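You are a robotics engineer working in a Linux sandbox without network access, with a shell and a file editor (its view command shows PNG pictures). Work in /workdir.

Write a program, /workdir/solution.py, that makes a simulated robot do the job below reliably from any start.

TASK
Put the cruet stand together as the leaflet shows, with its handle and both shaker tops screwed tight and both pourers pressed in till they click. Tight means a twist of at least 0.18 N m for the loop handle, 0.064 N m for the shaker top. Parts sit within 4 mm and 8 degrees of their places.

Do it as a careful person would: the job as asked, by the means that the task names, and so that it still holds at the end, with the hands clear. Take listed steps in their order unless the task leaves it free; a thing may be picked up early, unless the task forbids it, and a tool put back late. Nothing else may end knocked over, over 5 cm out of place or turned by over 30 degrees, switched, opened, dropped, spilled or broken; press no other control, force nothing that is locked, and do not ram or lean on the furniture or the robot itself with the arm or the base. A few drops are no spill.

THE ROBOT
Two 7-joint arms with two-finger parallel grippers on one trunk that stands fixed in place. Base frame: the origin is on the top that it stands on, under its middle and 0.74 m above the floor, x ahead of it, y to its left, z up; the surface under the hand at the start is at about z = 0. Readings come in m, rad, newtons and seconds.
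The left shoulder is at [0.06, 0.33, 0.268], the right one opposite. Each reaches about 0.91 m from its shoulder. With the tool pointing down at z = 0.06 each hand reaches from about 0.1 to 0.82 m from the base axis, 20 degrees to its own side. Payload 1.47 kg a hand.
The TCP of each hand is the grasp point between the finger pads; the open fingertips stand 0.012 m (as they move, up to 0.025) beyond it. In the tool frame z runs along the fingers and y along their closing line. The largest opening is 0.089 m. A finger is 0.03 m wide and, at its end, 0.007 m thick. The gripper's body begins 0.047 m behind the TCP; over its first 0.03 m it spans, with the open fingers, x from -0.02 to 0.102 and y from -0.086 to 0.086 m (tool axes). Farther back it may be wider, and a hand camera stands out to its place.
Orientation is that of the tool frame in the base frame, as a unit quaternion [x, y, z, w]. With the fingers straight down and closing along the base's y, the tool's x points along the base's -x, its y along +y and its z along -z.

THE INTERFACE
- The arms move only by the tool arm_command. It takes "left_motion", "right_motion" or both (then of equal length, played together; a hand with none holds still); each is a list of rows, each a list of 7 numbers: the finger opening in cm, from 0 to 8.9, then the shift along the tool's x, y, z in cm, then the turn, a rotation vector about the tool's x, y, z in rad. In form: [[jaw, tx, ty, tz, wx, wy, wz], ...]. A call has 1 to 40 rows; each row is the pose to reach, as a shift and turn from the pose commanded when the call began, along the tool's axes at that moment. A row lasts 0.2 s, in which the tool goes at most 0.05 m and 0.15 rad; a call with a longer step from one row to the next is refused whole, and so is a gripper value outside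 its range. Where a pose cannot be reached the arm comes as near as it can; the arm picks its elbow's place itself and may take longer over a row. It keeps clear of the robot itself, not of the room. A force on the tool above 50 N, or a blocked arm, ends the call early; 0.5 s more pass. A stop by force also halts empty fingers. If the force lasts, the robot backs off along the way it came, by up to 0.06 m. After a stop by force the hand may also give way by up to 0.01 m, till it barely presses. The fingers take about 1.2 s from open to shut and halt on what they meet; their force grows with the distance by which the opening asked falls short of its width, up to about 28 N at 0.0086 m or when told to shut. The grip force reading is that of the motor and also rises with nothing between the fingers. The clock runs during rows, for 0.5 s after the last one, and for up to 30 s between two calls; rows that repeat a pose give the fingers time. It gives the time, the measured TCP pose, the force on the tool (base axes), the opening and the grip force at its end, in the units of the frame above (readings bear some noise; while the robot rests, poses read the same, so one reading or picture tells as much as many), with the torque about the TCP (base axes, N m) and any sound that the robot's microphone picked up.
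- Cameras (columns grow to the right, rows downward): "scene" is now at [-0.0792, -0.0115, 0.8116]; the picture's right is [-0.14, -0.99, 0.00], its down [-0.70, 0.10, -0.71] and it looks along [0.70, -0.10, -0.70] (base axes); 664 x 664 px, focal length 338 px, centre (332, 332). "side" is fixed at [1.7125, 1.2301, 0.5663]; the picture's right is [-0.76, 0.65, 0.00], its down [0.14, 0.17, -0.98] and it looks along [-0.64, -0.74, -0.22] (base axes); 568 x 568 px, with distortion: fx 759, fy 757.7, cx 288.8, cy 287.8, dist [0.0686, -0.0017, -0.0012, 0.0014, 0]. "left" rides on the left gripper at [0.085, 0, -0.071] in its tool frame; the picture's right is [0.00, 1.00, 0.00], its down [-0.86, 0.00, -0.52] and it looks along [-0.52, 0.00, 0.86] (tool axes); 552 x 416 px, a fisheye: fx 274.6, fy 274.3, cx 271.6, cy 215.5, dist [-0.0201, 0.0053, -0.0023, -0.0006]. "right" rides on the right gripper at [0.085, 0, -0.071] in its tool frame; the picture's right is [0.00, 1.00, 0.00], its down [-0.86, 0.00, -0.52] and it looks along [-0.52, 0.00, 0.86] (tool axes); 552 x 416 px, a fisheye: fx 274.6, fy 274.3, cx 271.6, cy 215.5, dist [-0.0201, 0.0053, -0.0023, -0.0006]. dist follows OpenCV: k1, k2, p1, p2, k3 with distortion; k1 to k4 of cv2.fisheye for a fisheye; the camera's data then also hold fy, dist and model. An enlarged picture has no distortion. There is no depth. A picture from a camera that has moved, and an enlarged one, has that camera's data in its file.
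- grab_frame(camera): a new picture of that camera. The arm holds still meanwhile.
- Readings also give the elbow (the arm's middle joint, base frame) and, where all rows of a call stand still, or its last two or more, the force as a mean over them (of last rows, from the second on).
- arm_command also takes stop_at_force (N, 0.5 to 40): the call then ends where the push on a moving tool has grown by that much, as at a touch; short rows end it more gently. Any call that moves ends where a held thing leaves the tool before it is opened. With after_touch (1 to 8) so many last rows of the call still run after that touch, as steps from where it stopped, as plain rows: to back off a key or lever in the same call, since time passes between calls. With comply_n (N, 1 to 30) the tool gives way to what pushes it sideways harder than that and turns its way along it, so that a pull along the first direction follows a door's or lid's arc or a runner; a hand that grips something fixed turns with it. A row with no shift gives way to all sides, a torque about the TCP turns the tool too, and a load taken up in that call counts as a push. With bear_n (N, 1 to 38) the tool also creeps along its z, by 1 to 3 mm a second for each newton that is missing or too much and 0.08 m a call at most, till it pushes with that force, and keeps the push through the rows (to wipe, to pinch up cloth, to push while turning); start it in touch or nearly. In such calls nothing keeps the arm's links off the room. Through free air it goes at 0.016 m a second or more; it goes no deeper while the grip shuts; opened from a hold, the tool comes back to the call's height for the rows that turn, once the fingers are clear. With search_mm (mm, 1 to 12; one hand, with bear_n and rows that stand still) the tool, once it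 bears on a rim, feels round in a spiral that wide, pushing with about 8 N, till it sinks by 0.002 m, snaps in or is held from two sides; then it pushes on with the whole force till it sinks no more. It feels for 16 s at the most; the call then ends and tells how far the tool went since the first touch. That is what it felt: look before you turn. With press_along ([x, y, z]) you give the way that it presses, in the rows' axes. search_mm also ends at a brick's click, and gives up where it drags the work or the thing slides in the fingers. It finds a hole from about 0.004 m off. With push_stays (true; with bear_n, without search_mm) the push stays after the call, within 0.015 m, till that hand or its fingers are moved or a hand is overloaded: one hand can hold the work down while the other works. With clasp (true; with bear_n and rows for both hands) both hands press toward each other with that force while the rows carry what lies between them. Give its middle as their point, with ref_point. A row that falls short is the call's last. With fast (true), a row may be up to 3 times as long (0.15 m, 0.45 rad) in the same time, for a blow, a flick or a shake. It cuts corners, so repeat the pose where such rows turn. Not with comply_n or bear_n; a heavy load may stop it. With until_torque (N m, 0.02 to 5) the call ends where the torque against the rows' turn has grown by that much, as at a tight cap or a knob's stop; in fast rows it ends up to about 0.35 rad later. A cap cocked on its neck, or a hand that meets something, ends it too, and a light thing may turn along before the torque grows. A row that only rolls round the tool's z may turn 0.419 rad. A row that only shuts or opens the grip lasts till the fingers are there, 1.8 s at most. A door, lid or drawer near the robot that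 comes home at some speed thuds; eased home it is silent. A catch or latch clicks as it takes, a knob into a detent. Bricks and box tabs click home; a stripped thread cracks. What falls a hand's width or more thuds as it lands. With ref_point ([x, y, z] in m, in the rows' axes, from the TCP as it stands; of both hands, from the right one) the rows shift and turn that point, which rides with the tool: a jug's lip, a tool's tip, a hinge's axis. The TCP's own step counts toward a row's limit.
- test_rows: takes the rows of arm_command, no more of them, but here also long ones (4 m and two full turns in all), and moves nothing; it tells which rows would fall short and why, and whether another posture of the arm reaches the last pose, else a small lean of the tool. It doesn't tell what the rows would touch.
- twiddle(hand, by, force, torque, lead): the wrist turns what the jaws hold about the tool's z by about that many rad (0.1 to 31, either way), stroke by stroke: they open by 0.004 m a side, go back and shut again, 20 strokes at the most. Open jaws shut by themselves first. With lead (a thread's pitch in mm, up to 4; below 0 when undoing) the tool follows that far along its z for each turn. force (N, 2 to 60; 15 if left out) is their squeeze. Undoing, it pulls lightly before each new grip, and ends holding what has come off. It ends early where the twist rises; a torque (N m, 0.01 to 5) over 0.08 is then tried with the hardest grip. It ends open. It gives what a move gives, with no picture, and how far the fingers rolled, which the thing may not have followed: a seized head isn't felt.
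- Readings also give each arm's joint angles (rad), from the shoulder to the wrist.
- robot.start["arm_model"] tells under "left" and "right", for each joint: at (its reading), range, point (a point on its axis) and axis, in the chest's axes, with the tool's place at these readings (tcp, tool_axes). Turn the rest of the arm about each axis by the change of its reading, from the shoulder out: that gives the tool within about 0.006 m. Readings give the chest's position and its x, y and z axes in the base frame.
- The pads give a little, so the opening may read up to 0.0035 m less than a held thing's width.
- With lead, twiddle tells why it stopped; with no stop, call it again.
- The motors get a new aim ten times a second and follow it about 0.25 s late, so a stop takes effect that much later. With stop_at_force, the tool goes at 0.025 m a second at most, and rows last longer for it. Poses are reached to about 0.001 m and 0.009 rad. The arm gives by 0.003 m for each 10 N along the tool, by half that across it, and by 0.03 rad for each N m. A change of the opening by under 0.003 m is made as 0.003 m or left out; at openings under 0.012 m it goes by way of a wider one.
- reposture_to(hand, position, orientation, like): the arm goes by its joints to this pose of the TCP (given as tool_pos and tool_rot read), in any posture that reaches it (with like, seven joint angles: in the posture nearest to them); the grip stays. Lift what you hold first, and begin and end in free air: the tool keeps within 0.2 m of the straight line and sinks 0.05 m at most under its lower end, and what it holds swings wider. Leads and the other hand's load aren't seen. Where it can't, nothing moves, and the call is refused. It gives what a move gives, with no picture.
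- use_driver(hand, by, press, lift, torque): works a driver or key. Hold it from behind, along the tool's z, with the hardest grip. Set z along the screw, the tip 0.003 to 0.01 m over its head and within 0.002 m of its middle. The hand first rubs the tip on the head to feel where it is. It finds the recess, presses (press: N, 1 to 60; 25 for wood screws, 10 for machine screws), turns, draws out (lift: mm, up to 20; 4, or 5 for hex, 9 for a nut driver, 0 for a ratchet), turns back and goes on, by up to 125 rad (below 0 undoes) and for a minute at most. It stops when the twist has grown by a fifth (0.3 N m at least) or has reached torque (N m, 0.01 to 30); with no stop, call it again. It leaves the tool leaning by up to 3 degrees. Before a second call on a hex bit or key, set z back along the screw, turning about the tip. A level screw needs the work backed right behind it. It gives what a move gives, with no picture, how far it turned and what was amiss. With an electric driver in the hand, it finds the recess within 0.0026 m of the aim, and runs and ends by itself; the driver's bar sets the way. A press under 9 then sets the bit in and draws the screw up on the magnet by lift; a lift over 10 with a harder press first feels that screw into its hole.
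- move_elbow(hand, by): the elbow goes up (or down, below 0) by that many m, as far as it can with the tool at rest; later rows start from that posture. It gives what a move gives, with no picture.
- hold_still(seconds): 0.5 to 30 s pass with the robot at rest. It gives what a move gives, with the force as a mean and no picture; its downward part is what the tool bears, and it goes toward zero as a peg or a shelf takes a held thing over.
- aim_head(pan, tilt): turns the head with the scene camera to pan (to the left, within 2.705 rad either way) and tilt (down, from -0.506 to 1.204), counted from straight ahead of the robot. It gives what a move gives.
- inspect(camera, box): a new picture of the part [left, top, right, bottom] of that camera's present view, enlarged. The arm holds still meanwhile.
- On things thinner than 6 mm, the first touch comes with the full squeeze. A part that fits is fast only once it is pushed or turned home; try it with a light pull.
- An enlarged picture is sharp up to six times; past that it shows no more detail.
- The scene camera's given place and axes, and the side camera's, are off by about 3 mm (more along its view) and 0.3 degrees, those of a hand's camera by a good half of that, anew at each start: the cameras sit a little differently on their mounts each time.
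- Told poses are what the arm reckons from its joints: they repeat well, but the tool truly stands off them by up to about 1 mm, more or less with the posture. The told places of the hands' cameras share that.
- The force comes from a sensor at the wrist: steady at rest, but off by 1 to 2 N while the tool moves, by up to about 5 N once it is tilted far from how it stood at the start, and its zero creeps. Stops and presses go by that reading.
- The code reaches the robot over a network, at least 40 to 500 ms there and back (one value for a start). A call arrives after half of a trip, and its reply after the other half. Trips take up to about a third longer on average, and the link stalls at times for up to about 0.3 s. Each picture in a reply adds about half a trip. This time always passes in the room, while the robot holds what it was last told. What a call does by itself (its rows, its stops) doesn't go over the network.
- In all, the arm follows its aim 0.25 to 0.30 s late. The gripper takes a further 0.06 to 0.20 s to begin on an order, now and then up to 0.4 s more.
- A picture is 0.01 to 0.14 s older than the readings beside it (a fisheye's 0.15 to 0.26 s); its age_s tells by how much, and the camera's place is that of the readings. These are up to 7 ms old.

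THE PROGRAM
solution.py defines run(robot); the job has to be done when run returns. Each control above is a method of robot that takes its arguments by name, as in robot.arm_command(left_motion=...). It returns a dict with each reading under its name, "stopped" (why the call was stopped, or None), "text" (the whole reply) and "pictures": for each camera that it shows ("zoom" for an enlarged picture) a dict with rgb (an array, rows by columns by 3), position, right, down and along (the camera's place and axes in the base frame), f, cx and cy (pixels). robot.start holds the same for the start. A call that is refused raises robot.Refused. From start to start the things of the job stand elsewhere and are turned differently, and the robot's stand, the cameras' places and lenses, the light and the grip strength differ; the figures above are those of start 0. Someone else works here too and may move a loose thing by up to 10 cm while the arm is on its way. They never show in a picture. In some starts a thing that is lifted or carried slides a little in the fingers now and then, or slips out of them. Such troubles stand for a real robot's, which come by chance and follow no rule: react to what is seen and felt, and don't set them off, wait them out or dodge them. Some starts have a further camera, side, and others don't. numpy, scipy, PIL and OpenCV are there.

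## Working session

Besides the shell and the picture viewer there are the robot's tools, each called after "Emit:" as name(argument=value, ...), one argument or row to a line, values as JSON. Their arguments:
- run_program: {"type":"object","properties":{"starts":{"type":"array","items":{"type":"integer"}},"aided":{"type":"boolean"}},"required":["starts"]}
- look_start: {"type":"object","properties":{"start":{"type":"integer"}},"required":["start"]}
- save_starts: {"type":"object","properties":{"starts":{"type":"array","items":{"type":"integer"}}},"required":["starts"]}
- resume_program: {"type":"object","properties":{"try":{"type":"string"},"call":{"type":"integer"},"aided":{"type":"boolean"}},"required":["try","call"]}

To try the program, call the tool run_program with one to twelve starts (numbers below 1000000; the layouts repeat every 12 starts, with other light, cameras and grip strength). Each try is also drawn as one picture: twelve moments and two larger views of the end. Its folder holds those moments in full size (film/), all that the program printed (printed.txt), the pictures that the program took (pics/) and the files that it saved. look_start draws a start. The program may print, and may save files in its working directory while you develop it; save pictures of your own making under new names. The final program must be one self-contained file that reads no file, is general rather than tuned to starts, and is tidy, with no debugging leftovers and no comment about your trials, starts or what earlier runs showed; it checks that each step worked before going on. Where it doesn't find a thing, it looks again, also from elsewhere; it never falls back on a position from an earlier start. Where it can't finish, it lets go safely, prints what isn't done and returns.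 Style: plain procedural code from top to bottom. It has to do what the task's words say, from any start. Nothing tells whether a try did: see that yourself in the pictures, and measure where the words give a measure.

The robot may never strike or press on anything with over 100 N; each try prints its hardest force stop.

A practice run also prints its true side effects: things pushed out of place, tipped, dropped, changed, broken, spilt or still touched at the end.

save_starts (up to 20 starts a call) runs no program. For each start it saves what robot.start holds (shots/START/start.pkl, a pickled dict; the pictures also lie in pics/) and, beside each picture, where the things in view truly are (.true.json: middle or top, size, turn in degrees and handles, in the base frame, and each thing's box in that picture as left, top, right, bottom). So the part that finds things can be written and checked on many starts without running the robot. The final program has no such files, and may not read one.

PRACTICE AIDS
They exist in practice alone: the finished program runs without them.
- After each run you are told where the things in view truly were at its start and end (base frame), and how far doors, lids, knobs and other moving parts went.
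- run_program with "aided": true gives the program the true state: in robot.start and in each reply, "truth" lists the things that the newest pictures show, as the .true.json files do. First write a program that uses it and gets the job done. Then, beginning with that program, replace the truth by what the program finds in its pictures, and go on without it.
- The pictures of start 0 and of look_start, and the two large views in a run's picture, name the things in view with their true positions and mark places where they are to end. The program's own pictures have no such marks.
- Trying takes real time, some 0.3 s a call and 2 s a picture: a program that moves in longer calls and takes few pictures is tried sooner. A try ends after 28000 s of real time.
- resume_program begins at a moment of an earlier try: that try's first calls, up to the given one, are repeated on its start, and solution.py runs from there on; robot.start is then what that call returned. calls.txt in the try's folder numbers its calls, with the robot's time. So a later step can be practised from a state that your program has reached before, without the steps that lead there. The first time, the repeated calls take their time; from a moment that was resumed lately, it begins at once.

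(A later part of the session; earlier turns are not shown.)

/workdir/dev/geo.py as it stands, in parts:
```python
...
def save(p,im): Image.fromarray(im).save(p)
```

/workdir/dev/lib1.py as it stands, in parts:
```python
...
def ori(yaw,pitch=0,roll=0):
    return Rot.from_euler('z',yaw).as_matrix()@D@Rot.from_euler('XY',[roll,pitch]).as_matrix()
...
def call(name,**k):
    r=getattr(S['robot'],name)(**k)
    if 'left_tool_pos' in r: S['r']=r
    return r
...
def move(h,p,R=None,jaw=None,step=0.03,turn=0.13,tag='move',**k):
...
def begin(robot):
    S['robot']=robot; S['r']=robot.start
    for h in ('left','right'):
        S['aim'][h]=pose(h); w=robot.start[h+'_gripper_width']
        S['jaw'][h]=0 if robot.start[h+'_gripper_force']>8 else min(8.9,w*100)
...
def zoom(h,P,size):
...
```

```bash
cd /workdir; ls runs/005_start0/pics; tail -25 runs/005_start0/solution.py; cat dev/mont.py
```

```text
000_left.json
000_left.png
000_right.json
000_right.png
000_scene.json
000_scene.png
000_side.json
000_side.png
001_zoom.json
001_zoom.png
005_zoom.json
005_zoom.png
006_left.json
006_left.png
010_zoom.json
010_zoom.png
011_left.json
011_left.png
014_zoom.json
014_zoom.png
015_left.json
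015_left.png
019_zoom.json
019_zoom.png
020_left.json
020_left.png
023_zoom.json
023_zoom.png
024_left.json
024_left.png
028_zoom.json
028_zoom.png
029_left.json
029_left.png
032_zoom.json
032_zoom.png
033_left.json
033_left.png
037_zoom.json
037_zoom.png
038_left.json
038_left.png
    if cam.get('model')=='fisheye':
        rr=np.hypot(x,y); th=np.arctan2(rr,z); k=cam['dist']
        td=th*(1+k[0]*th**2+k[1]*th**4+k[2]*th**6+k[3]*th**8)
        return np.array([cam['cx']+cam['f']*td*x/rr,cam['cy']+cam['fy']*td*y/rr])
    return np.array([cam['cx']+cam['f']*x/z,cam['cy']+cam.get('fy',cam['f'])*y/z])
def zoom(robot,h,cam,P,half):
    u,v=proj(cam,P)
    H,W=cam['rgb'].shape[:2]; u=np.clip(u,half,W-half); v=np.clip(v,half,H-half)
    return robot.inspect(camera=h,box=[int(u-half),int(v-half),int(u+half),int(v+half)])['pictures']['zoom']
def campose(c,yaw,pitch):
    R=down(yaw,pitch); return np.array(c)-R@np.array([0.085,0,-0.071]),R
def run(robot):
    upd(robot.start)
    side=robot.start['pictures']['side']
    lf=[t for t in robot.start['truth'] if 'leaflet' in t['name']][0]
    zoom(robot,'side',side,np.array(lf['centre'])+[0.06,0,-0.02],60)
    if abs(lf['centre'][1]+0.08)>0.002: return
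    a=np.arctan2(1.2301-0.4,1.7125-0.6)
    move(robot,'left',[0.6,0.4,0.42],down(a),8.9)
    for yaw,jaw in ((a,8.9),(a,4.0),(a,3.2),(a,2.4),(a,0.8),(a+np.pi/2,3.2),(a+np.pi/2,8.9),(a+np.pi,3.2)):
        move(robot,'left',[0.6,0.4,0.42],down(yaw),jaw)
        move(robot,'left',[0.6,0.4,0.42],down(yaw),jaw)
        zoom(robot,'side',side,[0.6,0.4,0.49],65)
        robot.grab_frame(camera='left')
        print(S['r']['left_gripper_width'],S['r']['left_tool_rot'])
import sys,glob
from PIL import Image, ImageDraw
out=sys.argv[1]; cols=int(sys.argv[2]); sz=int(sys.argv[3]); fs=sys.argv[4:]
rows=(len(fs)+cols-1)//cols
im=Image.new('RGB',(cols*sz,rows*sz))
for i,f in enumerate(fs):
    a=Image.open(f).convert('RGB'); k=sz/max(a.size); a=a.resize((int(a.size[0]*k),int(a.size[1]*k)),Image.LANCZOS)
    ImageDraw.Draw(a).text((2,2),'/'.join(f.split('/')[-3:]).replace('/pics','').replace('.png',''),fill=(255,0,255))
    im.paste(a,((i%cols)*sz,(i//cols)*sz))
im.save(out)
```

```bash
cd /workdir; cat dev/lib1.py > solution.py; cat >> solution.py <<'EOF'
import pickle
def brief(*a): pass
def run(robot):
    begin(robot); d=np.radians; out=[]
    for h,y,yaw in (('left',0.27,180),('right',-0.30,-180)):
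        R=ori(d(yaw),d(15)); c=np.array([0.52,y,0.47]); p=c-R@[0.085,0,-0.071]
        move(h,p,R,step=0.045)
        r=call('grab_frame',camera=h); out.append(r)
        for dy in (-0.2,0.0,0.2):
            out.append(zoom(h,[0.54,y+dy,0],0.19))
    out.append(call('grab_frame',camera='scene'))
    pickle.dump([r['truth'] for r in out],open('truth.pkl','wb'))
EOF
```

```text
(no output)
```

Emit:
run_program(
  starts=[0,1,2,3,4,5,6,7,8,9,10,11],
  aided=true,
)

```text
start 0: the program ran to its end; ended at 13 s after 13 calls; force stops 0; side effects: none; picture: runs/019_start0/film.png
truly, at the start (base frame, m): cruet stand dish middle [0.567, -0.191, 0.044], turned -154.0 degrees; ring carrier middle [0.497, -0.463, 0.038], turned 78.0 degrees; oil cruet middle [0.66, -0.443, 0.059], turned 78.0 degrees; vinegar cruet middle [0.447, 0.105, 0.059], turned 90.0 degrees; salt shaker middle [0.547, 0.105, 0.035], turned 90.0 degrees; pepper shaker middle [0.642, -0.521, 0.035], turned 78.0 degrees; toothpick holder middle [0.637, 0.1, 0.038], turned 90.0 degrees; loop handle middle [0.568, -0.581, 0.052], turned 78.0 degrees; pourer middle [0.484, 0.172, 0.016], turned -130.0 degrees; pourer middle [0.447, 0.282, 0.016], turned -134.0 degrees; shaker top middle [0.542, 0.334, 0.009], turned -163.0 degrees; shaker top middle [0.647, 0.332, 0.009], turned 12.0 degrees; right cruet tray middle [0.547, 0.175, 0.008], turned 90.0 degrees; cruet leaflet middle [0.222, -0.08, 0.133], turned 88.0 degrees; red staff t-shirt middle [0.513, 0.487, 0.044], its own corners (two of the hem, then the upper outer ends) [[0.521, 0.392, 0.005], [0.494, 0.497, 0.002], [0.642, 0.406, 0.012], [0.453, 0.417, 0.001]], the middle of its top edge [0.545, 0.597, 0.005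], 12% lying open
truly, at the end (base frame, m): cruet stand dish middle [0.567, -0.191, 0.044], turned -154.0 degrees; ring carrier middle [0.497, -0.463, 0.038], turned 78.0 degrees; oil cruet middle [0.66, -0.443, 0.059], turned 78.0 degrees; vinegar cruet middle [0.447, 0.105, 0.059], turned 90.0 degrees; salt shaker middle [0.547, 0.105, 0.035], turned 90.0 degrees; pepper shaker middle [0.642, -0.521, 0.035], turned 78.0 degrees; toothpick holder middle [0.637, 0.1, 0.038], turned 90.0 degrees; loop handle middle [0.568, -0.581, 0.052], turned 78.0 degrees; pourer middle [0.484, 0.172, 0.016], turned -130.0 degrees; pourer middle [0.447, 0.282, 0.016], turned -134.0 degrees; shaker top middle [0.542, 0.334, 0.009], turned -163.0 degrees; shaker top middle [0.647, 0.332, 0.009], turned 12.0 degrees; right cruet tray middle [0.547, 0.175, 0.008], turned 90.0 degrees; red staff t-shirt middle [0.513, 0.487, 0.044], its own corners (two of the hem, then the upper outer ends) [[0.521, 0.392, 0.005], [0.494, 0.497, 0.002], [0.642, 0.406, 0.012], [0.453, 0.417, 0.001]], the middle of its top edge [0.545, 0.597, 0.005], 12% lying open; cruet leaflet middle [0.222, -0.08, 0.133], turned 88.0 degrees; left cruet tray middle [0.546, -0.494, 0.01], turned 78.0 degrees

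start 1: the program ran to its end; ended at 15 s after 13 calls; force stops 0; side effects: none; picture: runs/019_start1/film.png
truly, at the start (base frame, m): cruet stand dish middle [0.516, 0.138, 0.044], turned 177.0 degrees; ring carrier middle [0.425, -0.17, 0.038], turned 99.0 degrees; oil cruet middle [0.569, -0.092, 0.059], turned 99.0 degrees; vinegar cruet middle [0.411, 0.348, 0.059], turned 90.0 degrees; salt shaker middle [0.511, 0.349, 0.035], turned 90.0 degrees; pepper shaker middle [0.581, -0.171, 0.035], turned 99.0 degrees; toothpick holder middle [0.601, 0.344, 0.038], turned 90.0 degrees; loop handle middle [0.533, -0.254, 0.052], turned 99.0 degrees; pourer middle [0.417, 0.42, 0.016], turned 71.0 degrees; pourer middle [0.606, 0.579, 0.012], turned 175.0 degrees; shaker top middle [0.495, 0.446, 0.013], turned 137.0 degrees; shaker top middle [0.565, 0.394, 0.013], turned 75.0 degrees; cruet leaflet middle [0.169, 0.005, 0.133], turned 89.0 degrees; left cruet tray middle [0.482, -0.181, 0.01], turned 99.0 degrees; right cruet tray middle [0.511, 0.419, 0.008], turned 90.0 degrees
truly, at the end (base frame, m): cruet stand dish middle [0.516, 0.138, 0.044], turned 177.0 degrees; ring carrier middle [0.425, -0.17, 0.038], turned 99.0 degrees; oil cruet middle [0.569, -0.092, 0.059], turned 99.0 degrees; vinegar cruet middle [0.411, 0.348, 0.059], turned 90.0 degrees; salt shaker middle [0.511, 0.349, 0.035], turned 90.0 degrees; pepper shaker middle [0.581, -0.171, 0.035], turned 99.0 degrees; toothpick holder middle [0.601, 0.344, 0.038], turned 90.0 degrees; loop handle middle [0.533, -0.254, 0.052], turned 99.0 degrees; pourer middle [0.417, 0.42, 0.016], turned 71.0 degrees; pourer middle [0.606, 0.579, 0.012], turned 175.0 degrees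; shaker top middle [0.495, 0.446, 0.013], turned 137.0 degrees; shaker top middle [0.565, 0.394, 0.013], turned 75.0 degrees; left cruet tray middle [0.482, -0.181, 0.01], turned 99.0 degrees; right cruet tray middle [0.511, 0.419, 0.008], turned 90.0 degrees

start 2: the program ran to its end; ended at 15 s after 13 calls; force stops 0; side effects: none; picture: runs/019_start2/film.png
truly, at the start (base frame, m): cruet stand dish middle [0.638, -0.126, 0.044], turned -172.0 degrees; ring carrier middle [0.466, -0.446, 0.038], turned 86.0 degrees; oil cruet middle [0.624, -0.401, 0.059], turned 86.0 degrees; vinegar cruet middle [0.447, 0.105, 0.059], turned 90.0 degrees; salt shaker middle [0.547, 0.105, 0.035], turned 90.0 degrees; pepper shaker middle [0.619, -0.481, 0.035], turned 86.0 degrees; toothpick holder middle [0.637, 0.1, 0.038], turned 90.0 degrees; loop handle middle [0.554, -0.552, 0.052], turned 86.0 degrees; pourer middle [0.598, 0.222, 0.016], turned -60.0 degrees; pourer middle [0.594, 0.294, 0.017], turned -76.0 degrees; shaker top middle [0.491, 0.182, 0.013], turned -74.0 degrees; shaker top middle [0.505, 0.341, 0.009], turned 60.0 degrees; cruet leaflet middle [0.223, -0.061, 0.133], turned 90.0 degrees; right cruet tray middle [0.547, 0.175, 0.008], turned 90.0 degrees; red staff t-shirt middle [0.513, 0.487, 0.044], its own corners (two of the hem, then the upper outer ends) [[0.521, 0.392, 0.005], [0.494, 0.497, 0.002], [0.642, 0.406, 0.012], [0.453, 0.417, 0.001]], the middle of its top edge [0.545, 0.597, 0.005], 12% lying open
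truly, at the end (base frame, m): cruet stand dish middle [0.638, -0.126, 0.044], turned -172.0 degrees; ring carrier middle [0.466, -0.446, 0.038], turned 86.0 degrees; oil cruet middle [0.624, -0.401, 0.059], turned 86.0 degrees; vinegar cruet middle [0.447, 0.105, 0.059], turned 90.0 degrees; salt shaker middle [0.547, 0.105, 0.035], turned 90.0 degrees; pepper shaker middle [0.619, -0.481, 0.035], turned 86.0 degrees; toothpick holder middle [0.637, 0.1, 0.038], turned 90.0 degrees; loop handle middle [0.554, -0.552, 0.052], turned 86.0 degrees; pourer middle [0.598, 0.222, 0.016], turned -60.0 degrees; pourer middle [0.594, 0.294, 0.017], turned -76.0 degrees; shaker top middle [0.491, 0.182, 0.013], turned -74.0 degrees; shaker top middle [0.505, 0.341, 0.009], turned 60.0 degrees; right cruet tray middle [0.547, 0.175, 0.008], turned 90.0 degrees; red staff t-shirt middle [0.513, 0.487, 0.044], its own corners (two of the hem, then the upper outer ends) [[0.521, 0.392, 0.005], [0.494, 0.497, 0.002], [0.642, 0.406, 0.012], [0.453, 0.417, 0.001]], the middle of its top edge [0.545, 0.597, 0.005], 12% lying open; left cruet tray middle [0.519, -0.469, 0.01], turned 86.0 degrees; cruet leaflet middle [0.223, -0.061, 0.133], turned 90.0 degrees

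start 3: the program ran to its end; ended at 15 s after 13 calls; force stops 0; side effects: none; picture: runs/019_start3/film.png
truly, at the start (base frame, m): cruet stand dish middle [0.522, -0.132, 0.044], turned 4.0 degrees; ring carrier middle [0.448, -0.5, 0.038], turned 91.0 degrees; oil cruet middle [0.601, -0.443, 0.059], turned 91.0 degrees; vinegar cruet middle [0.447, 0.105, 0.059], turned 90.0 degrees; salt shaker middle [0.547, 0.105, 0.035], turned 90.0 degrees; pepper shaker middle [0.602, -0.523, 0.035], turned 91.0 degrees; toothpick holder middle [0.637, 0.1, 0.038], turned 90.0 degrees; loop handle middle [0.543, -0.599, 0.052], turned 91.0 degrees; pourer middle [0.543, 0.19, 0.016], turned -87.0 degrees; pourer middle [0.451, 0.175, 0.016], turned 150.0 degrees; shaker top middle [0.599, 0.204, 0.013], turned -80.0 degrees; shaker top middle [0.484, 0.338, 0.009], turned -84.0 degrees; cruet leaflet middle [0.227, -0.126, 0.133], turned 88.0 degrees; right cruet tray middle [0.547, 0.175, 0.008], turned 90.0 degrees
truly, at the end (base frame, m): cruet stand dish middle [0.522, -0.132, 0.044], turned 4.0 degrees; ring carrier middle [0.448, -0.5, 0.038], turned 91.0 degrees; oil cruet middle [0.601, -0.443, 0.059], turned 91.0 degrees; vinegar cruet middle [0.447, 0.105, 0.059], turned 90.0 degrees; salt shaker middle [0.547, 0.105, 0.035], turned 90.0 degrees; pepper shaker middle [0.602, -0.523, 0.035], turned 91.0 degrees; toothpick holder middle [0.637, 0.1, 0.038], turned 90.0 degrees; loop handle middle [0.543, -0.599, 0.052], turned 91.0 degrees; pourer middle [0.543, 0.19, 0.016], turned -87.0 degrees; pourer middle [0.451, 0.175, 0.016], turned 150.0 degrees; shaker top middle [0.599, 0.204, 0.013], turned -80.0 degrees; shaker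 top middle [0.484, 0.338, 0.009], turned -84.0 degrees; right cruet tray middle [0.547, 0.175, 0.008], turned 90.0 degrees; red staff t-shirt middle [0.513, 0.487, 0.044], its own corners (two of the hem, then the upper outer ends) [[0.521, 0.392, 0.005], [0.494, 0.497, 0.002], [0.642, 0.406, 0.012], [0.453, 0.417, 0.001]], the middle of its top edge [0.545, 0.597, 0.005], 12% lying open; cruet leaflet middle [0.227, -0.126, 0.133], turned 88.0 degrees; left cruet tray middle [0.502, -0.519, 0.01], turned 91.0 degrees

start 4: the program ran to its end; ended at 17 s after 13 calls; force stops 0; side effects: none; picture: runs/019_start4/film.png
truly, at the start (base frame, m): cruet stand dish middle [0.627, -0.084, 0.044], turned -78.0 degrees; ring carrier middle [0.467, -0.416, 0.038], turned 93.0 degrees; oil cruet middle [0.619, -0.353, 0.059], turned 93.0 degrees; vinegar cruet middle [0.447, 0.105, 0.059], turned 90.0 degrees; salt shaker middle [0.547, 0.105, 0.035], turned 90.0 degrees; pepper shaker middle [0.623, -0.433, 0.035], turned 93.0 degrees; toothpick holder middle [0.637, 0.1, 0.038], turned 90.0 degrees; loop handle middle [0.566, -0.511, 0.052], turned 93.0 degrees; pourer middle [0.485, 0.283, 0.016], turned -39.0 degrees; pourer middle [0.657, 0.176, 0.016], turned 58.0 degrees; shaker top middle [0.591, 0.345, 0.009], turned -152.0 degrees; shaker top middle [0.556, 0.157, 0.013], turned -49.0 degrees; cruet leaflet middle [0.219, -0.264, 0.133], turned 91.0 degrees; right cruet tray middle [0.547, 0.175, 0.008], turned 90.0 degrees
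truly, at the end (base frame, m): cruet stand dish middle [0.627, -0.084, 0.044], turned -78.0 degrees; ring carrier middle [0.467, -0.416, 0.038], turned 93.0 degrees; oil cruet middle [0.619, -0.353, 0.059], turned 93.0 degrees; vinegar cruet middle [0.447, 0.105, 0.059], turned 90.0 degrees; salt shaker middle [0.547, 0.105, 0.035], turned 90.0 degrees; pepper shaker middle [0.623, -0.433, 0.035], turned 93.0 degrees; toothpick holder middle [0.637, 0.1, 0.038], turned 90.0 degrees; loop handle middle [0.566, -0.511, 0.052], turned 93.0 degrees; pourer middle [0.485, 0.283, 0.016], turned -39.0 degrees; pourer middle [0.657, 0.176, 0.016], turned 58.0 degrees; shaker top middle [0.591, 0.345, 0.009], turned -152.0 degrees; shaker top middle [0.556, 0.157, 0.013], turned -49.0 degrees; cruet leaflet middle [0.219, -0.264, 0.133], turned 91.0 degrees; right cruet tray middle [0.547, 0.175, 0.008], turned 90.0 degrees; red staff t-shirt middle [0.512, 0.487, 0.044], its own corners (two of the hem, then the upper outer ends) [[0.521, 0.393, 0.005], [0.493, 0.497, 0.002], [0.642, 0.406, 0.012], [0.453, 0.417, 0.001]], the middle of its top edge [0.545, 0.598, 0.005], 12% lying open; left cruet tray middle [0.523, -0.433, 0.01], turned 93.0 degrees

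start 5: the program ran to its end; ended at 15 s after 13 calls; force stops 0; side effects: none; picture: runs/019_start5/film.png
truly, at the start (base frame, m): cruet stand dish middle [0.586, -0.139, 0.044], turned 12.0 degrees; ring carrier middle [0.47, -0.462, 0.038], turned 98.0 degrees; oil cruet middle [0.616, -0.387, 0.059], turned 98.0 degrees; vinegar cruet middle [0.468, 0.095, 0.059], turned 96.0 degrees; salt shaker middle [0.567, 0.106, 0.035], turned 96.0 degrees; pepper shaker middle [0.627, -0.466, 0.035], turned 98.0 degrees; toothpick holder middle [0.657, 0.111, 0.038], turned 96.0 degrees; loop handle middle [0.577, -0.548, 0.052], turned 98.0 degrees; pourer middle [0.673, 0.288, 0.016], turned -13.0 degrees; pourer middle [0.584, 0.257, 0.016], turned -43.0 degrees; shaker top middle [0.468, 0.194, 0.013], turned 83.0 degrees; shaker top middle [0.56, 0.185, 0.013], turned 75.0 degrees; cruet leaflet middle [0.223, -0.038, 0.133], turned 86.0 degrees; right cruet tray middle [0.56, 0.176, 0.008], turned 96.0 degrees; red staff t-shirt middle [0.513, 0.487, 0.044], its own corners (two of the hem, then the upper outer ends) [[0.521, 0.392, 0.005], [0.494, 0.497, 0.002], [0.642, 0.406, 0.012], [0.453, 0.417, 0.001]], the middle of its top edge [0.545, 0.597, 0.005], 12% lying open; left cruet tray middle [0.527, -0.474, 0.01], turned 98.0 degrees
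truly, at the end (base frame, m): cruet stand dish middle [0.586, -0.139, 0.044], turned 12.0 degrees; ring carrier middle [0.47, -0.462, 0.038], turned 98.0 degrees; oil cruet middle [0.616, -0.387, 0.059], turned 98.0 degrees; vinegar cruet middle [0.468, 0.095, 0.059], turned 96.0 degrees; salt shaker middle [0.567, 0.106, 0.035], turned 96.0 degrees; pepper shaker middle [0.627, -0.466, 0.035], turned 98.0 degrees; toothpick holder middle [0.657, 0.111, 0.038], turned 96.0 degrees; loop handle middle [0.577, -0.548, 0.052], turned 98.0 degrees; pourer middle [0.673, 0.288, 0.016], turned -13.0 degrees; pourer middle [0.584, 0.257, 0.016], turned -43.0 degrees; shaker top middle [0.468, 0.194, 0.013], turned 83.0 degrees; shaker top middle [0.56, 0.185, 0.013], turned 75.0 degrees; right cruet tray middle [0.56, 0.176, 0.008], turned 96.0 degrees; red staff t-shirt middle [0.513, 0.487, 0.044], its own corners (two of the hem, then the upper outer ends) [[0.521, 0.392, 0.005], [0.494, 0.497, 0.002], [0.642, 0.406, 0.012], [0.453, 0.417, 0.001]], the middle of its top edge [0.545, 0.597, 0.005], 12% lying open; left cruet tray middle [0.527, -0.474, 0.01], turned 98.0 degrees

start 6: the program ran to its end; ended at 16 s after 13 calls; force stops 0; side effects: none; picture: runs/019_start6/film.png
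truly, at the start (base frame, m): cruet stand dish middle [0.563, -0.036, 0.044], turned 49.0 degrees; ring carrier middle [0.437, -0.322, 0.038], turned 81.0 degrees; oil cruet middle [0.598, -0.292, 0.059], turned 81.0 degrees; vinegar cruet middle [0.389, 0.264, 0.059], turned 89.0 degrees; salt shaker middle [0.489, 0.261, 0.035], turned 89.0 degrees; pepper shaker middle [0.585, -0.371, 0.035], turned 81.0 degrees; toothpick holder middle [0.579, 0.254, 0.038], turned 89.0 degrees; loop handle middle [0.514, -0.436, 0.052], turned 81.0 degrees; pourer middle [0.445, 0.474, 0.015], turned 97.0 degrees; pourer middle [0.391, 0.329, 0.016], turned -118.0 degrees; shaker top middle [0.607, 0.337, 0.013], turned -64.0 degrees; shaker top middle [0.481, 0.35, 0.013], turned 137.0 degrees; cruet leaflet middle [0.169, 0.002, 0.133], turned 87.0 degrees; right cruet tray middle [0.491, 0.331, 0.008], turned 89.0 degrees; left cruet tray middle [0.487, -0.35, 0.01], turned 81.0 degrees
truly, at the end (base frame, m): cruet stand dish middle [0.563, -0.036, 0.044], turned 49.0 degrees; ring carrier middle [0.437, -0.322, 0.038], turned 81.0 degrees; oil cruet middle [0.598, -0.292, 0.059], turned 81.0 degrees; vinegar cruet middle [0.389, 0.264, 0.059], turned 89.0 degrees; salt shaker middle [0.489, 0.261, 0.035], turned 89.0 degrees; pepper shaker middle [0.585, -0.371, 0.035], turned 81.0 degrees; toothpick holder middle [0.579, 0.254, 0.038], turned 89.0 degrees; loop handle middle [0.514, -0.436, 0.052], turned 81.0 degrees; pourer middle [0.445, 0.474, 0.015], turned 97.0 degrees; pourer middle [0.391, 0.329, 0.016], turned -118.0 degrees; shaker top middle [0.607, 0.337, 0.013], turned -64.0 degrees; shaker top middle [0.481, 0.35, 0.013], turned 137.0 degrees; left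 cruet tray middle [0.487, -0.35, 0.01], turned 81.0 degrees; right cruet tray middle [0.491, 0.331, 0.008], turned 89.0 degrees

start 7: the program ran to its end; ended at 17 s after 13 calls; force stops 0; side effects: none; picture: runs/019_start7/film.png
truly, at the start (base frame, m): cruet stand dish middle [0.516, 0.134, 0.044], turned 83.0 degrees; ring carrier middle [0.42, -0.179, 0.038], turned 88.0 degrees; oil cruet middle [0.577, -0.13, 0.059], turned 88.0 degrees; vinegar cruet middle [0.397, 0.355, 0.059], turned 90.0 degrees; salt shaker middle [0.497, 0.355, 0.035], turned 90.0 degrees; pepper shaker middle [0.573, -0.21, 0.035], turned 88.0 degrees; toothpick holder middle [0.587, 0.35, 0.038], turned 90.0 degrees; loop handle middle [0.511, -0.283, 0.052], turned 88.0 degrees; pourer middle [0.411, 0.452, 0.016], turned -83.0 degrees; pourer middle [0.496, 0.588, 0.012], turned 29.0 degrees; shaker top middle [0.535, 0.417, 0.013], turned -179.0 degrees; shaker top middle [0.472, 0.435, 0.013], turned 14.0 degrees; cruet leaflet middle [0.176, -0.006, 0.133], turned 93.0 degrees; right cruet tray middle [0.497, 0.425, 0.008], turned 90.0 degrees; left cruet tray middle [0.474, -0.201, 0.01], turned 88.0 degrees
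truly, at the end (base frame, m): cruet stand dish middle [0.516, 0.134, 0.044], turned 83.0 degrees; ring carrier middle [0.42, -0.179, 0.038], turned 88.0 degrees; oil cruet middle [0.577, -0.13, 0.059], turned 88.0 degrees; vinegar cruet middle [0.397, 0.355, 0.059], turned 90.0 degrees; salt shaker middle [0.497, 0.355, 0.035], turned 90.0 degrees; pepper shaker middle [0.573, -0.21, 0.035], turned 88.0 degrees; toothpick holder middle [0.587, 0.35, 0.038], turned 90.0 degrees; loop handle middle [0.511, -0.283, 0.052], turned 88.0 degrees; pourer middle [0.411, 0.452, 0.016], turned -83.0 degrees; pourer middle [0.496, 0.588, 0.012], turned 29.0 degrees; shaker top middle [0.535, 0.417, 0.013], turned -179.0 degrees; shaker top middle [0.472, 0.435, 0.013], turned 14.0 degrees; left cruet tray middle [0.474, -0.201, 0.01], turned 88.0 degrees; right cruet tray middle [0.497, 0.425, 0.008], turned 90.0 degrees

start 8: the program ran to its end; ended at 16 s after 13 calls; force stops 0; side effects: none; picture: runs/019_start8/film.png
truly, at the start (base frame, m): cruet stand dish middle [0.613, -0.135, 0.044], turned 176.0 degrees; ring carrier middle [0.492, -0.409, 0.038], turned 91.0 degrees; oil cruet middle [0.646, -0.353, 0.059], turned 91.0 degrees; vinegar cruet middle [0.447, 0.105, 0.059], turned 90.0 degrees; salt shaker middle [0.547, 0.105, 0.035], turned 90.0 degrees; pepper shaker middle [0.647, -0.433, 0.035], turned 91.0 degrees; toothpick holder middle [0.637, 0.1, 0.038], turned 90.0 degrees; loop handle middle [0.587, -0.508, 0.052], turned 91.0 degrees; pourer middle [0.629, 0.316, 0.015], turned 66.0 degrees; pourer middle [0.481, 0.153, 0.016], turned 159.0 degrees; shaker top middle [0.584, 0.162, 0.013], turned 5.0 degrees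; shaker top middle [0.553, 0.342, 0.009], turned 46.0 degrees; cruet leaflet middle [0.223, -0.028, 0.133], turned 100.0 degrees; right cruet tray middle [0.547, 0.175, 0.008], turned 90.0 degrees; red staff t-shirt middle [0.513, 0.487, 0.044], its own corners (two of the hem, then the upper outer ends) [[0.521, 0.392, 0.005], [0.494, 0.497, 0.002], [0.642, 0.406, 0.012], [0.453, 0.417, 0.001]], the middle of its top edge [0.545, 0.597, 0.005], 12% lying open
truly, at the end (base frame, m): cruet stand dish middle [0.613, -0.135, 0.044], turned 176.0 degrees; ring carrier middle [0.492, -0.409, 0.038], turned 91.0 degrees; oil cruet middle [0.646, -0.353, 0.059], turned 91.0 degrees; vinegar cruet middle [0.447, 0.105, 0.059], turned 90.0 degrees; salt shaker middle [0.547, 0.105, 0.035], turned 90.0 degrees; pepper shaker middle [0.647, -0.433, 0.035], turned 91.0 degrees; toothpick holder middle [0.637, 0.1, 0.038], turned 90.0 degrees; loop handle middle [0.587, -0.508, 0.052], turned 91.0 degrees; pourer middle [0.629, 0.316, 0.015], turned 66.0 degrees; pourer middle [0.481, 0.153, 0.016], turned 159.0 degrees; shaker top middle [0.584, 0.162, 0.013], turned 5.0 degrees; shaker top middle [0.553, 0.342, 0.009], turned 46.0 degrees; right cruet tray middle [0.547, 0.175, 0.008], turned 90.0 degrees; red staff t-shirt middle [0.513, 0.487, 0.044], its own corners (two of the hem, then the upper outer ends) [[0.521, 0.392, 0.005], [0.494, 0.497, 0.002], [0.642, 0.406, 0.012], [0.453, 0.417, 0.001]], the middle of its top edge [0.545, 0.597, 0.005], 12% lying open; left cruet tray middle [0.547, -0.429, 0.01], turned 91.0 degrees

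start 9: the program ran to its end; ended at 16 s after 13 calls; force stops 0; side effects: none; picture: runs/019_start9/film.png
truly, at the start (base frame, m): cruet stand dish middle [0.589, -0.125, 0.044], turned -151.0 degrees; ring carrier middle [0.476, -0.408, 0.038], turned 87.0 degrees; oil cruet middle [0.633, -0.362, 0.059], turned 87.0 degrees; vinegar cruet middle [0.463, 0.099, 0.059], turned 90.0 degrees; salt shaker middle [0.563, 0.099, 0.035], turned 90.0 degrees; pepper shaker middle [0.629, -0.442, 0.035], turned 87.0 degrees; toothpick holder middle [0.653, 0.093, 0.038], turned 90.0 degrees; loop handle middle [0.565, -0.513, 0.052], turned 87.0 degrees; pourer middle [0.527, 0.221, 0.016], turned -136.0 degrees; pourer middle [0.449, 0.318, 0.014], turned 109.0 degrees; shaker top middle [0.624, 0.272, 0.013], turned 17.0 degrees; shaker top middle [0.58, 0.18, 0.013], turned 35.0 degrees; cruet leaflet middle [0.231, -0.037, 0.133], turned 98.0 degrees; right cruet tray middle [0.563, 0.169, 0.008], turned 90.0 degrees; left cruet tray middle [0.529, -0.431, 0.01], turned 87.0 degrees; red staff t-shirt middle [0.513, 0.487, 0.044], its own corners (two of the hem, then the upper outer ends) [[0.521, 0.392, 0.005], [0.494, 0.497, 0.002], [0.642, 0.406, 0.012], [0.453, 0.417, 0.001]], the middle of its top edge [0.545, 0.597, 0.005], 12% lying open
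truly, at the end (base frame, m): cruet stand dish middle [0.589, -0.125, 0.044], turned -151.0 degrees; ring carrier middle [0.476, -0.408, 0.038], turned 87.0 degrees; oil cruet middle [0.633, -0.362, 0.059], turned 87.0 degrees; vinegar cruet middle [0.463, 0.099, 0.059], turned 90.0 degrees; salt shaker middle [0.563, 0.099, 0.035], turned 90.0 degrees; pepper shaker middle [0.629, -0.442, 0.035], turned 87.0 degrees; toothpick holder middle [0.653, 0.093, 0.038], turned 90.0 degrees; loop handle middle [0.565, -0.513, 0.052], turned 87.0 degrees; pourer middle [0.527, 0.221, 0.016], turned -136.0 degrees; pourer middle [0.449, 0.318, 0.014], turned 109.0 degrees; shaker top middle [0.624, 0.272, 0.013], turned 17.0 degrees; shaker top middle [0.58, 0.18, 0.013], turned 35.0 degrees; red staff t-shirt middle [0.513, 0.487, 0.044], its own corners (two of the hem, then the upper outer ends) [[0.521, 0.392, 0.005], [0.494, 0.497, 0.002], [0.642, 0.406, 0.012], [0.453, 0.417, 0.001]], the middle of its top edge [0.545, 0.597, 0.005], 12% lying open; right cruet tray middle [0.563, 0.169, 0.008], turned 90.0 degrees; left cruet tray middle [0.529, -0.431, 0.01], turned 87.0 degrees

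start 10: the program ran to its end; ended at 14 s after 13 calls; force stops 0; side effects: none; picture: runs/019_start10/film.png
truly, at the start (base frame, m): cruet stand dish middle [0.637, -0.096, 0.044], turned 179.0 degrees; ring carrier middle [0.498, -0.452, 0.038], turned 80.0 degrees; oil cruet middle [0.659, -0.424, 0.059], turned 80.0 degrees; vinegar cruet middle [0.456, 0.109, 0.059], turned 87.0 degrees; salt shaker middle [0.556, 0.104, 0.035], turned 87.0 degrees; pepper shaker middle [0.646, -0.503, 0.035], turned 80.0 degrees; toothpick holder middle [0.646, 0.095, 0.038], turned 87.0 degrees; loop handle middle [0.574, -0.566, 0.052], turned 80.0 degrees; pourer middle [0.459, 0.224, 0.016], turned -68.0 degrees; pourer middle [0.51, 0.162, 0.016], turned 151.0 degrees; shaker top middle [0.583, 0.154, 0.013], turned 40.0 degrees; shaker top middle [0.664, 0.19, 0.013], turned 177.0 degrees; cruet leaflet middle [0.232, -0.117, 0.133], turned 92.0 degrees; right cruet tray middle [0.56, 0.174, 0.008], turned 87.0 degrees; red staff t-shirt middle [0.513, 0.487, 0.044], its own corners (two of the hem, then the upper outer ends) [[0.521, 0.392, 0.005], [0.494, 0.497, 0.002], [0.642, 0.406, 0.012], [0.453, 0.417, 0.001]], the middle of its top edge [0.545, 0.597, 0.005], 12% lying open
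truly, at the end (base frame, m): cruet stand dish middle [0.637, -0.096, 0.044], turned 179.0 degrees; ring carrier middle [0.498, -0.452, 0.038], turned 80.0 degrees; oil cruet middle [0.659, -0.424, 0.059], turned 80.0 degrees; vinegar cruet middle [0.456, 0.109, 0.059], turned 87.0 degrees; salt shaker middle [0.556, 0.104, 0.035], turned 87.0 degrees; pepper shaker middle [0.646, -0.503, 0.035], turned 80.0 degrees; toothpick holder middle [0.646, 0.095, 0.038], turned 87.0 degrees; loop handle middle [0.574, -0.566, 0.052], turned 80.0 degrees; pourer middle [0.459, 0.224, 0.016], turned -68.0 degrees; pourer middle [0.51, 0.162, 0.016], turned 151.0 degrees; shaker top middle [0.583, 0.154, 0.013], turned 40.0 degrees; shaker top middle [0.664, 0.19, 0.013], turned 177.0 degrees; right cruet tray middle [0.56, 0.174, 0.008], turned 87.0 degrees; red staff t-shirt middle [0.513, 0.487, 0.044], its own corners (two of the hem, then the upper outer ends) [[0.521, 0.392, 0.005], [0.494, 0.497, 0.002], [0.642, 0.406, 0.012], [0.453, 0.417, 0.001]], the middle of its top edge [0.545, 0.597, 0.005], 12% lying open; cruet leaflet middle [0.232, -0.117, 0.133], turned 92.0 degrees; left cruet tray middle [0.548, -0.481, 0.01], turned 80.0 degrees

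start 11: the program ran to its end; ended at 17 s after 13 calls; force stops 0; side effects: none; picture: runs/019_start11/film.png
truly, at the start (base frame, m): cruet stand dish middle [0.524, -0.066, 0.044], turned 64.0 degrees; ring carrier middle [0.431, -0.323, 0.038], turned 92.0 degrees; oil cruet middle [0.583, -0.263, 0.059], turned 92.0 degrees; vinegar cruet middle [0.397, 0.255, 0.059], turned 90.0 degrees; salt shaker middle [0.497, 0.255, 0.035], turned 90.0 degrees; pepper shaker middle [0.586, -0.343, 0.035], turned 92.0 degrees; toothpick holder middle [0.587, 0.25, 0.038], turned 90.0 degrees; loop handle middle [0.528, -0.42, 0.052], turned 92.0 degrees; pourer middle [0.514, 0.468, 0.014], turned 93.0 degrees; pourer middle [0.441, 0.425, 0.016], turned -75.0 degrees; shaker top middle [0.478, 0.334, 0.013], turned 153.0 degrees; shaker top middle [0.401, 0.365, 0.013], turned -43.0 degrees; cruet leaflet middle [0.164, 0.015, 0.133], turned 88.0 degrees; right cruet tray middle [0.497, 0.325, 0.008], turned 90.0 degrees
truly, at the end (base frame, m): cruet stand dish middle [0.524, -0.066, 0.044], turned 64.0 degrees; ring carrier middle [0.431, -0.323, 0.038], turned 92.0 degrees; oil cruet middle [0.583, -0.263, 0.059], turned 92.0 degrees; vinegar cruet middle [0.397, 0.255, 0.059], turned 90.0 degrees; salt shaker middle [0.497, 0.255, 0.035], turned 90.0 degrees; pepper shaker middle [0.586, -0.343, 0.035], turned 92.0 degrees; toothpick holder middle [0.587, 0.25, 0.038], turned 90.0 degrees; loop handle middle [0.528, -0.42, 0.052], turned 92.0 degrees; pourer middle [0.514, 0.468, 0.014], turned 93.0 degrees; pourer middle [0.441, 0.425, 0.016], turned -75.0 degrees; shaker top middle [0.478, 0.334, 0.013], turned 153.0 degrees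; shaker top middle [0.401, 0.365, 0.013], turned -43.0 degrees; left cruet tray middle [0.486, -0.341, 0.01], turned 92.0 degrees; right cruet tray middle [0.497, 0.325, 0.008], turned 90.0 degrees
```

```bash
cd /workdir; ls runs/019_start0/pics; python3 dev/mont.py /tmp/m.png 4 400 $(for s in 0 1 2 3 4 5 6 7 8 9 10 11; do ls runs/019_start$s/pics/*zoom.png | sed -n 2p; done)
```

```text
000_left.json
000_left.png
000_right.json
000_right.png
000_scene.json
000_scene.png
000_side.json
000_side.png
004_left.json
004_left.png
005_zoom.json
005_zoom.png
006_zoom.json
006_zoom.png
007_zoom.json
007_zoom.png
011_right.json
011_right.png
012_zoom.json
012_zoom.png
013_zoom.json
013_zoom.png
014_zoom.json
014_zoom.png
015_scene.json
015_scene.png
```

View /tmp/m.png

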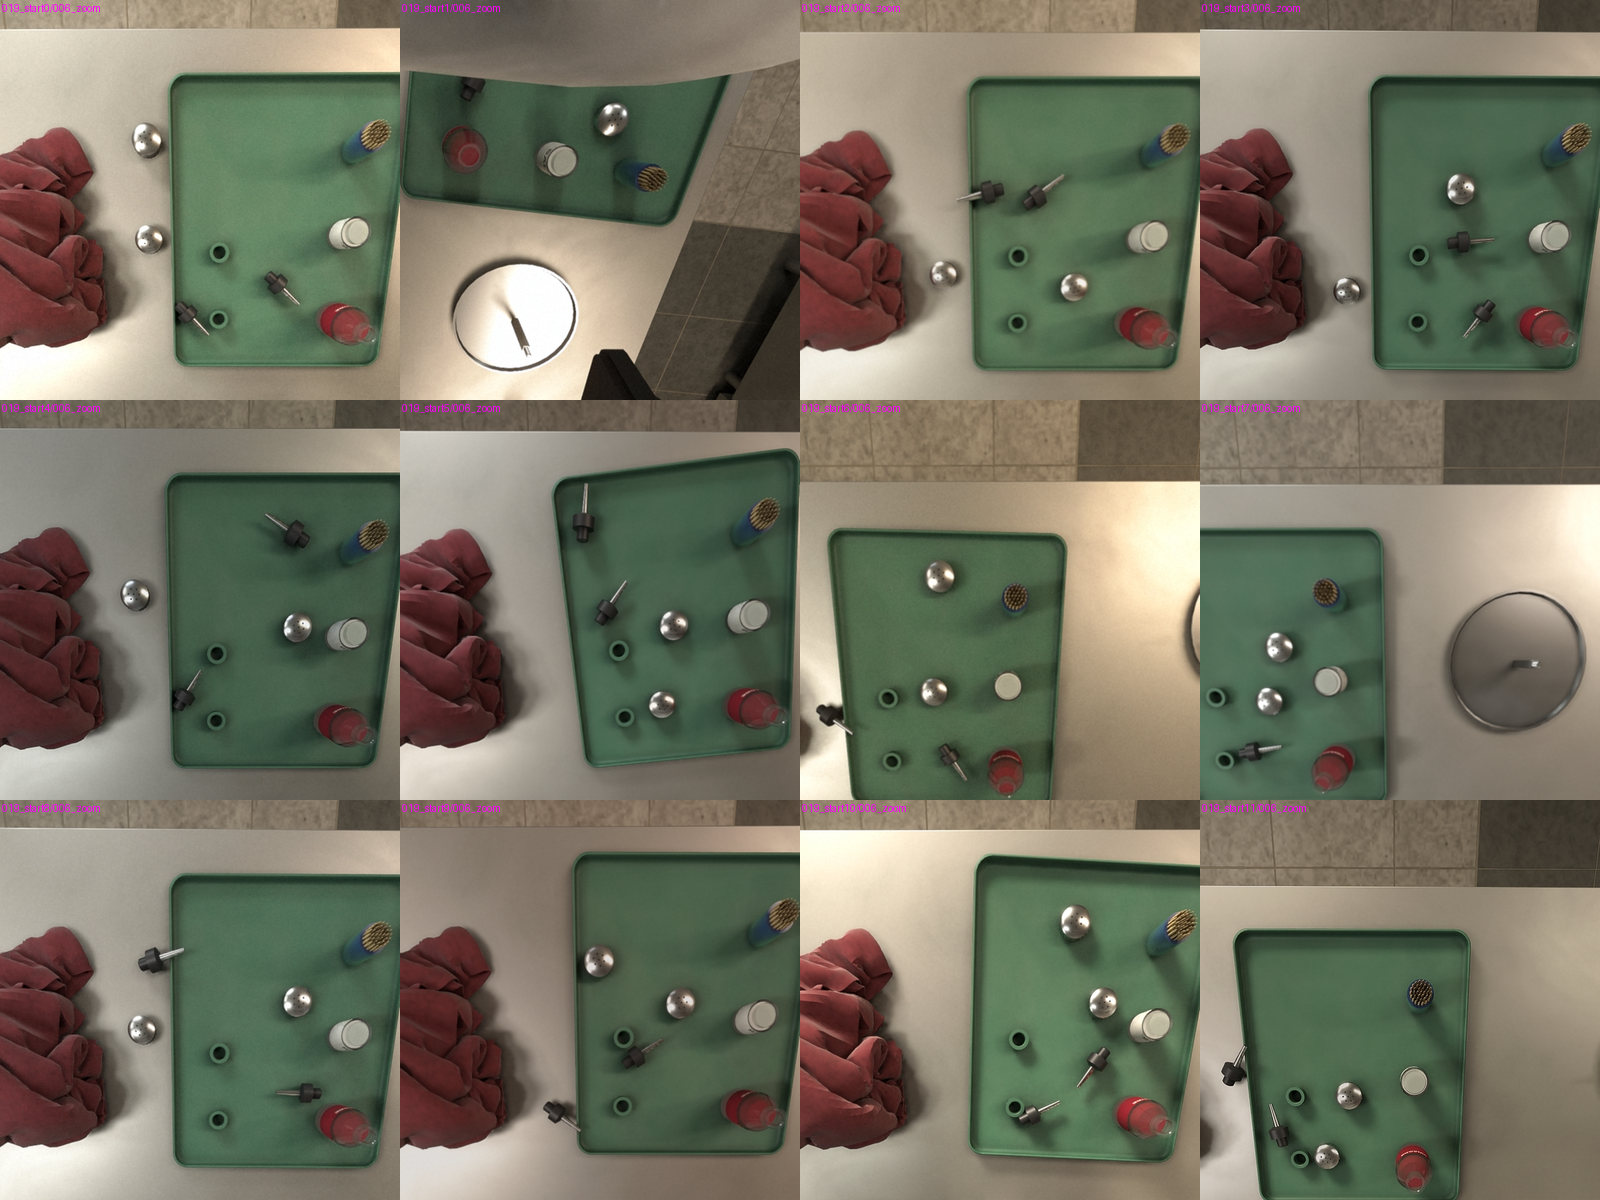

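```bash
cd /workdir; python3 dev/mont.py /tmp/m.png 3 520 runs/019_start{6,7,11}/pics/004_left.png runs/019_start{1,4,10}/pics/011_right.png runs/019_start{1,4,10}/pics/013_zoom.png; python3 -c "
from PIL import Image
im=Image.open('/tmp/m.png'); o=Image.new('RGB',(1560,392*2+520)); o.paste(im.crop((0,0,1560,392)),(0,0)); o.paste(im.crop((0,520,1560,912)),(0,392)); o.paste(im.crop((0,1040,1560,1560)),(0,784)); o.save('/tmp/m.png')"
```

```text
(no output)
```

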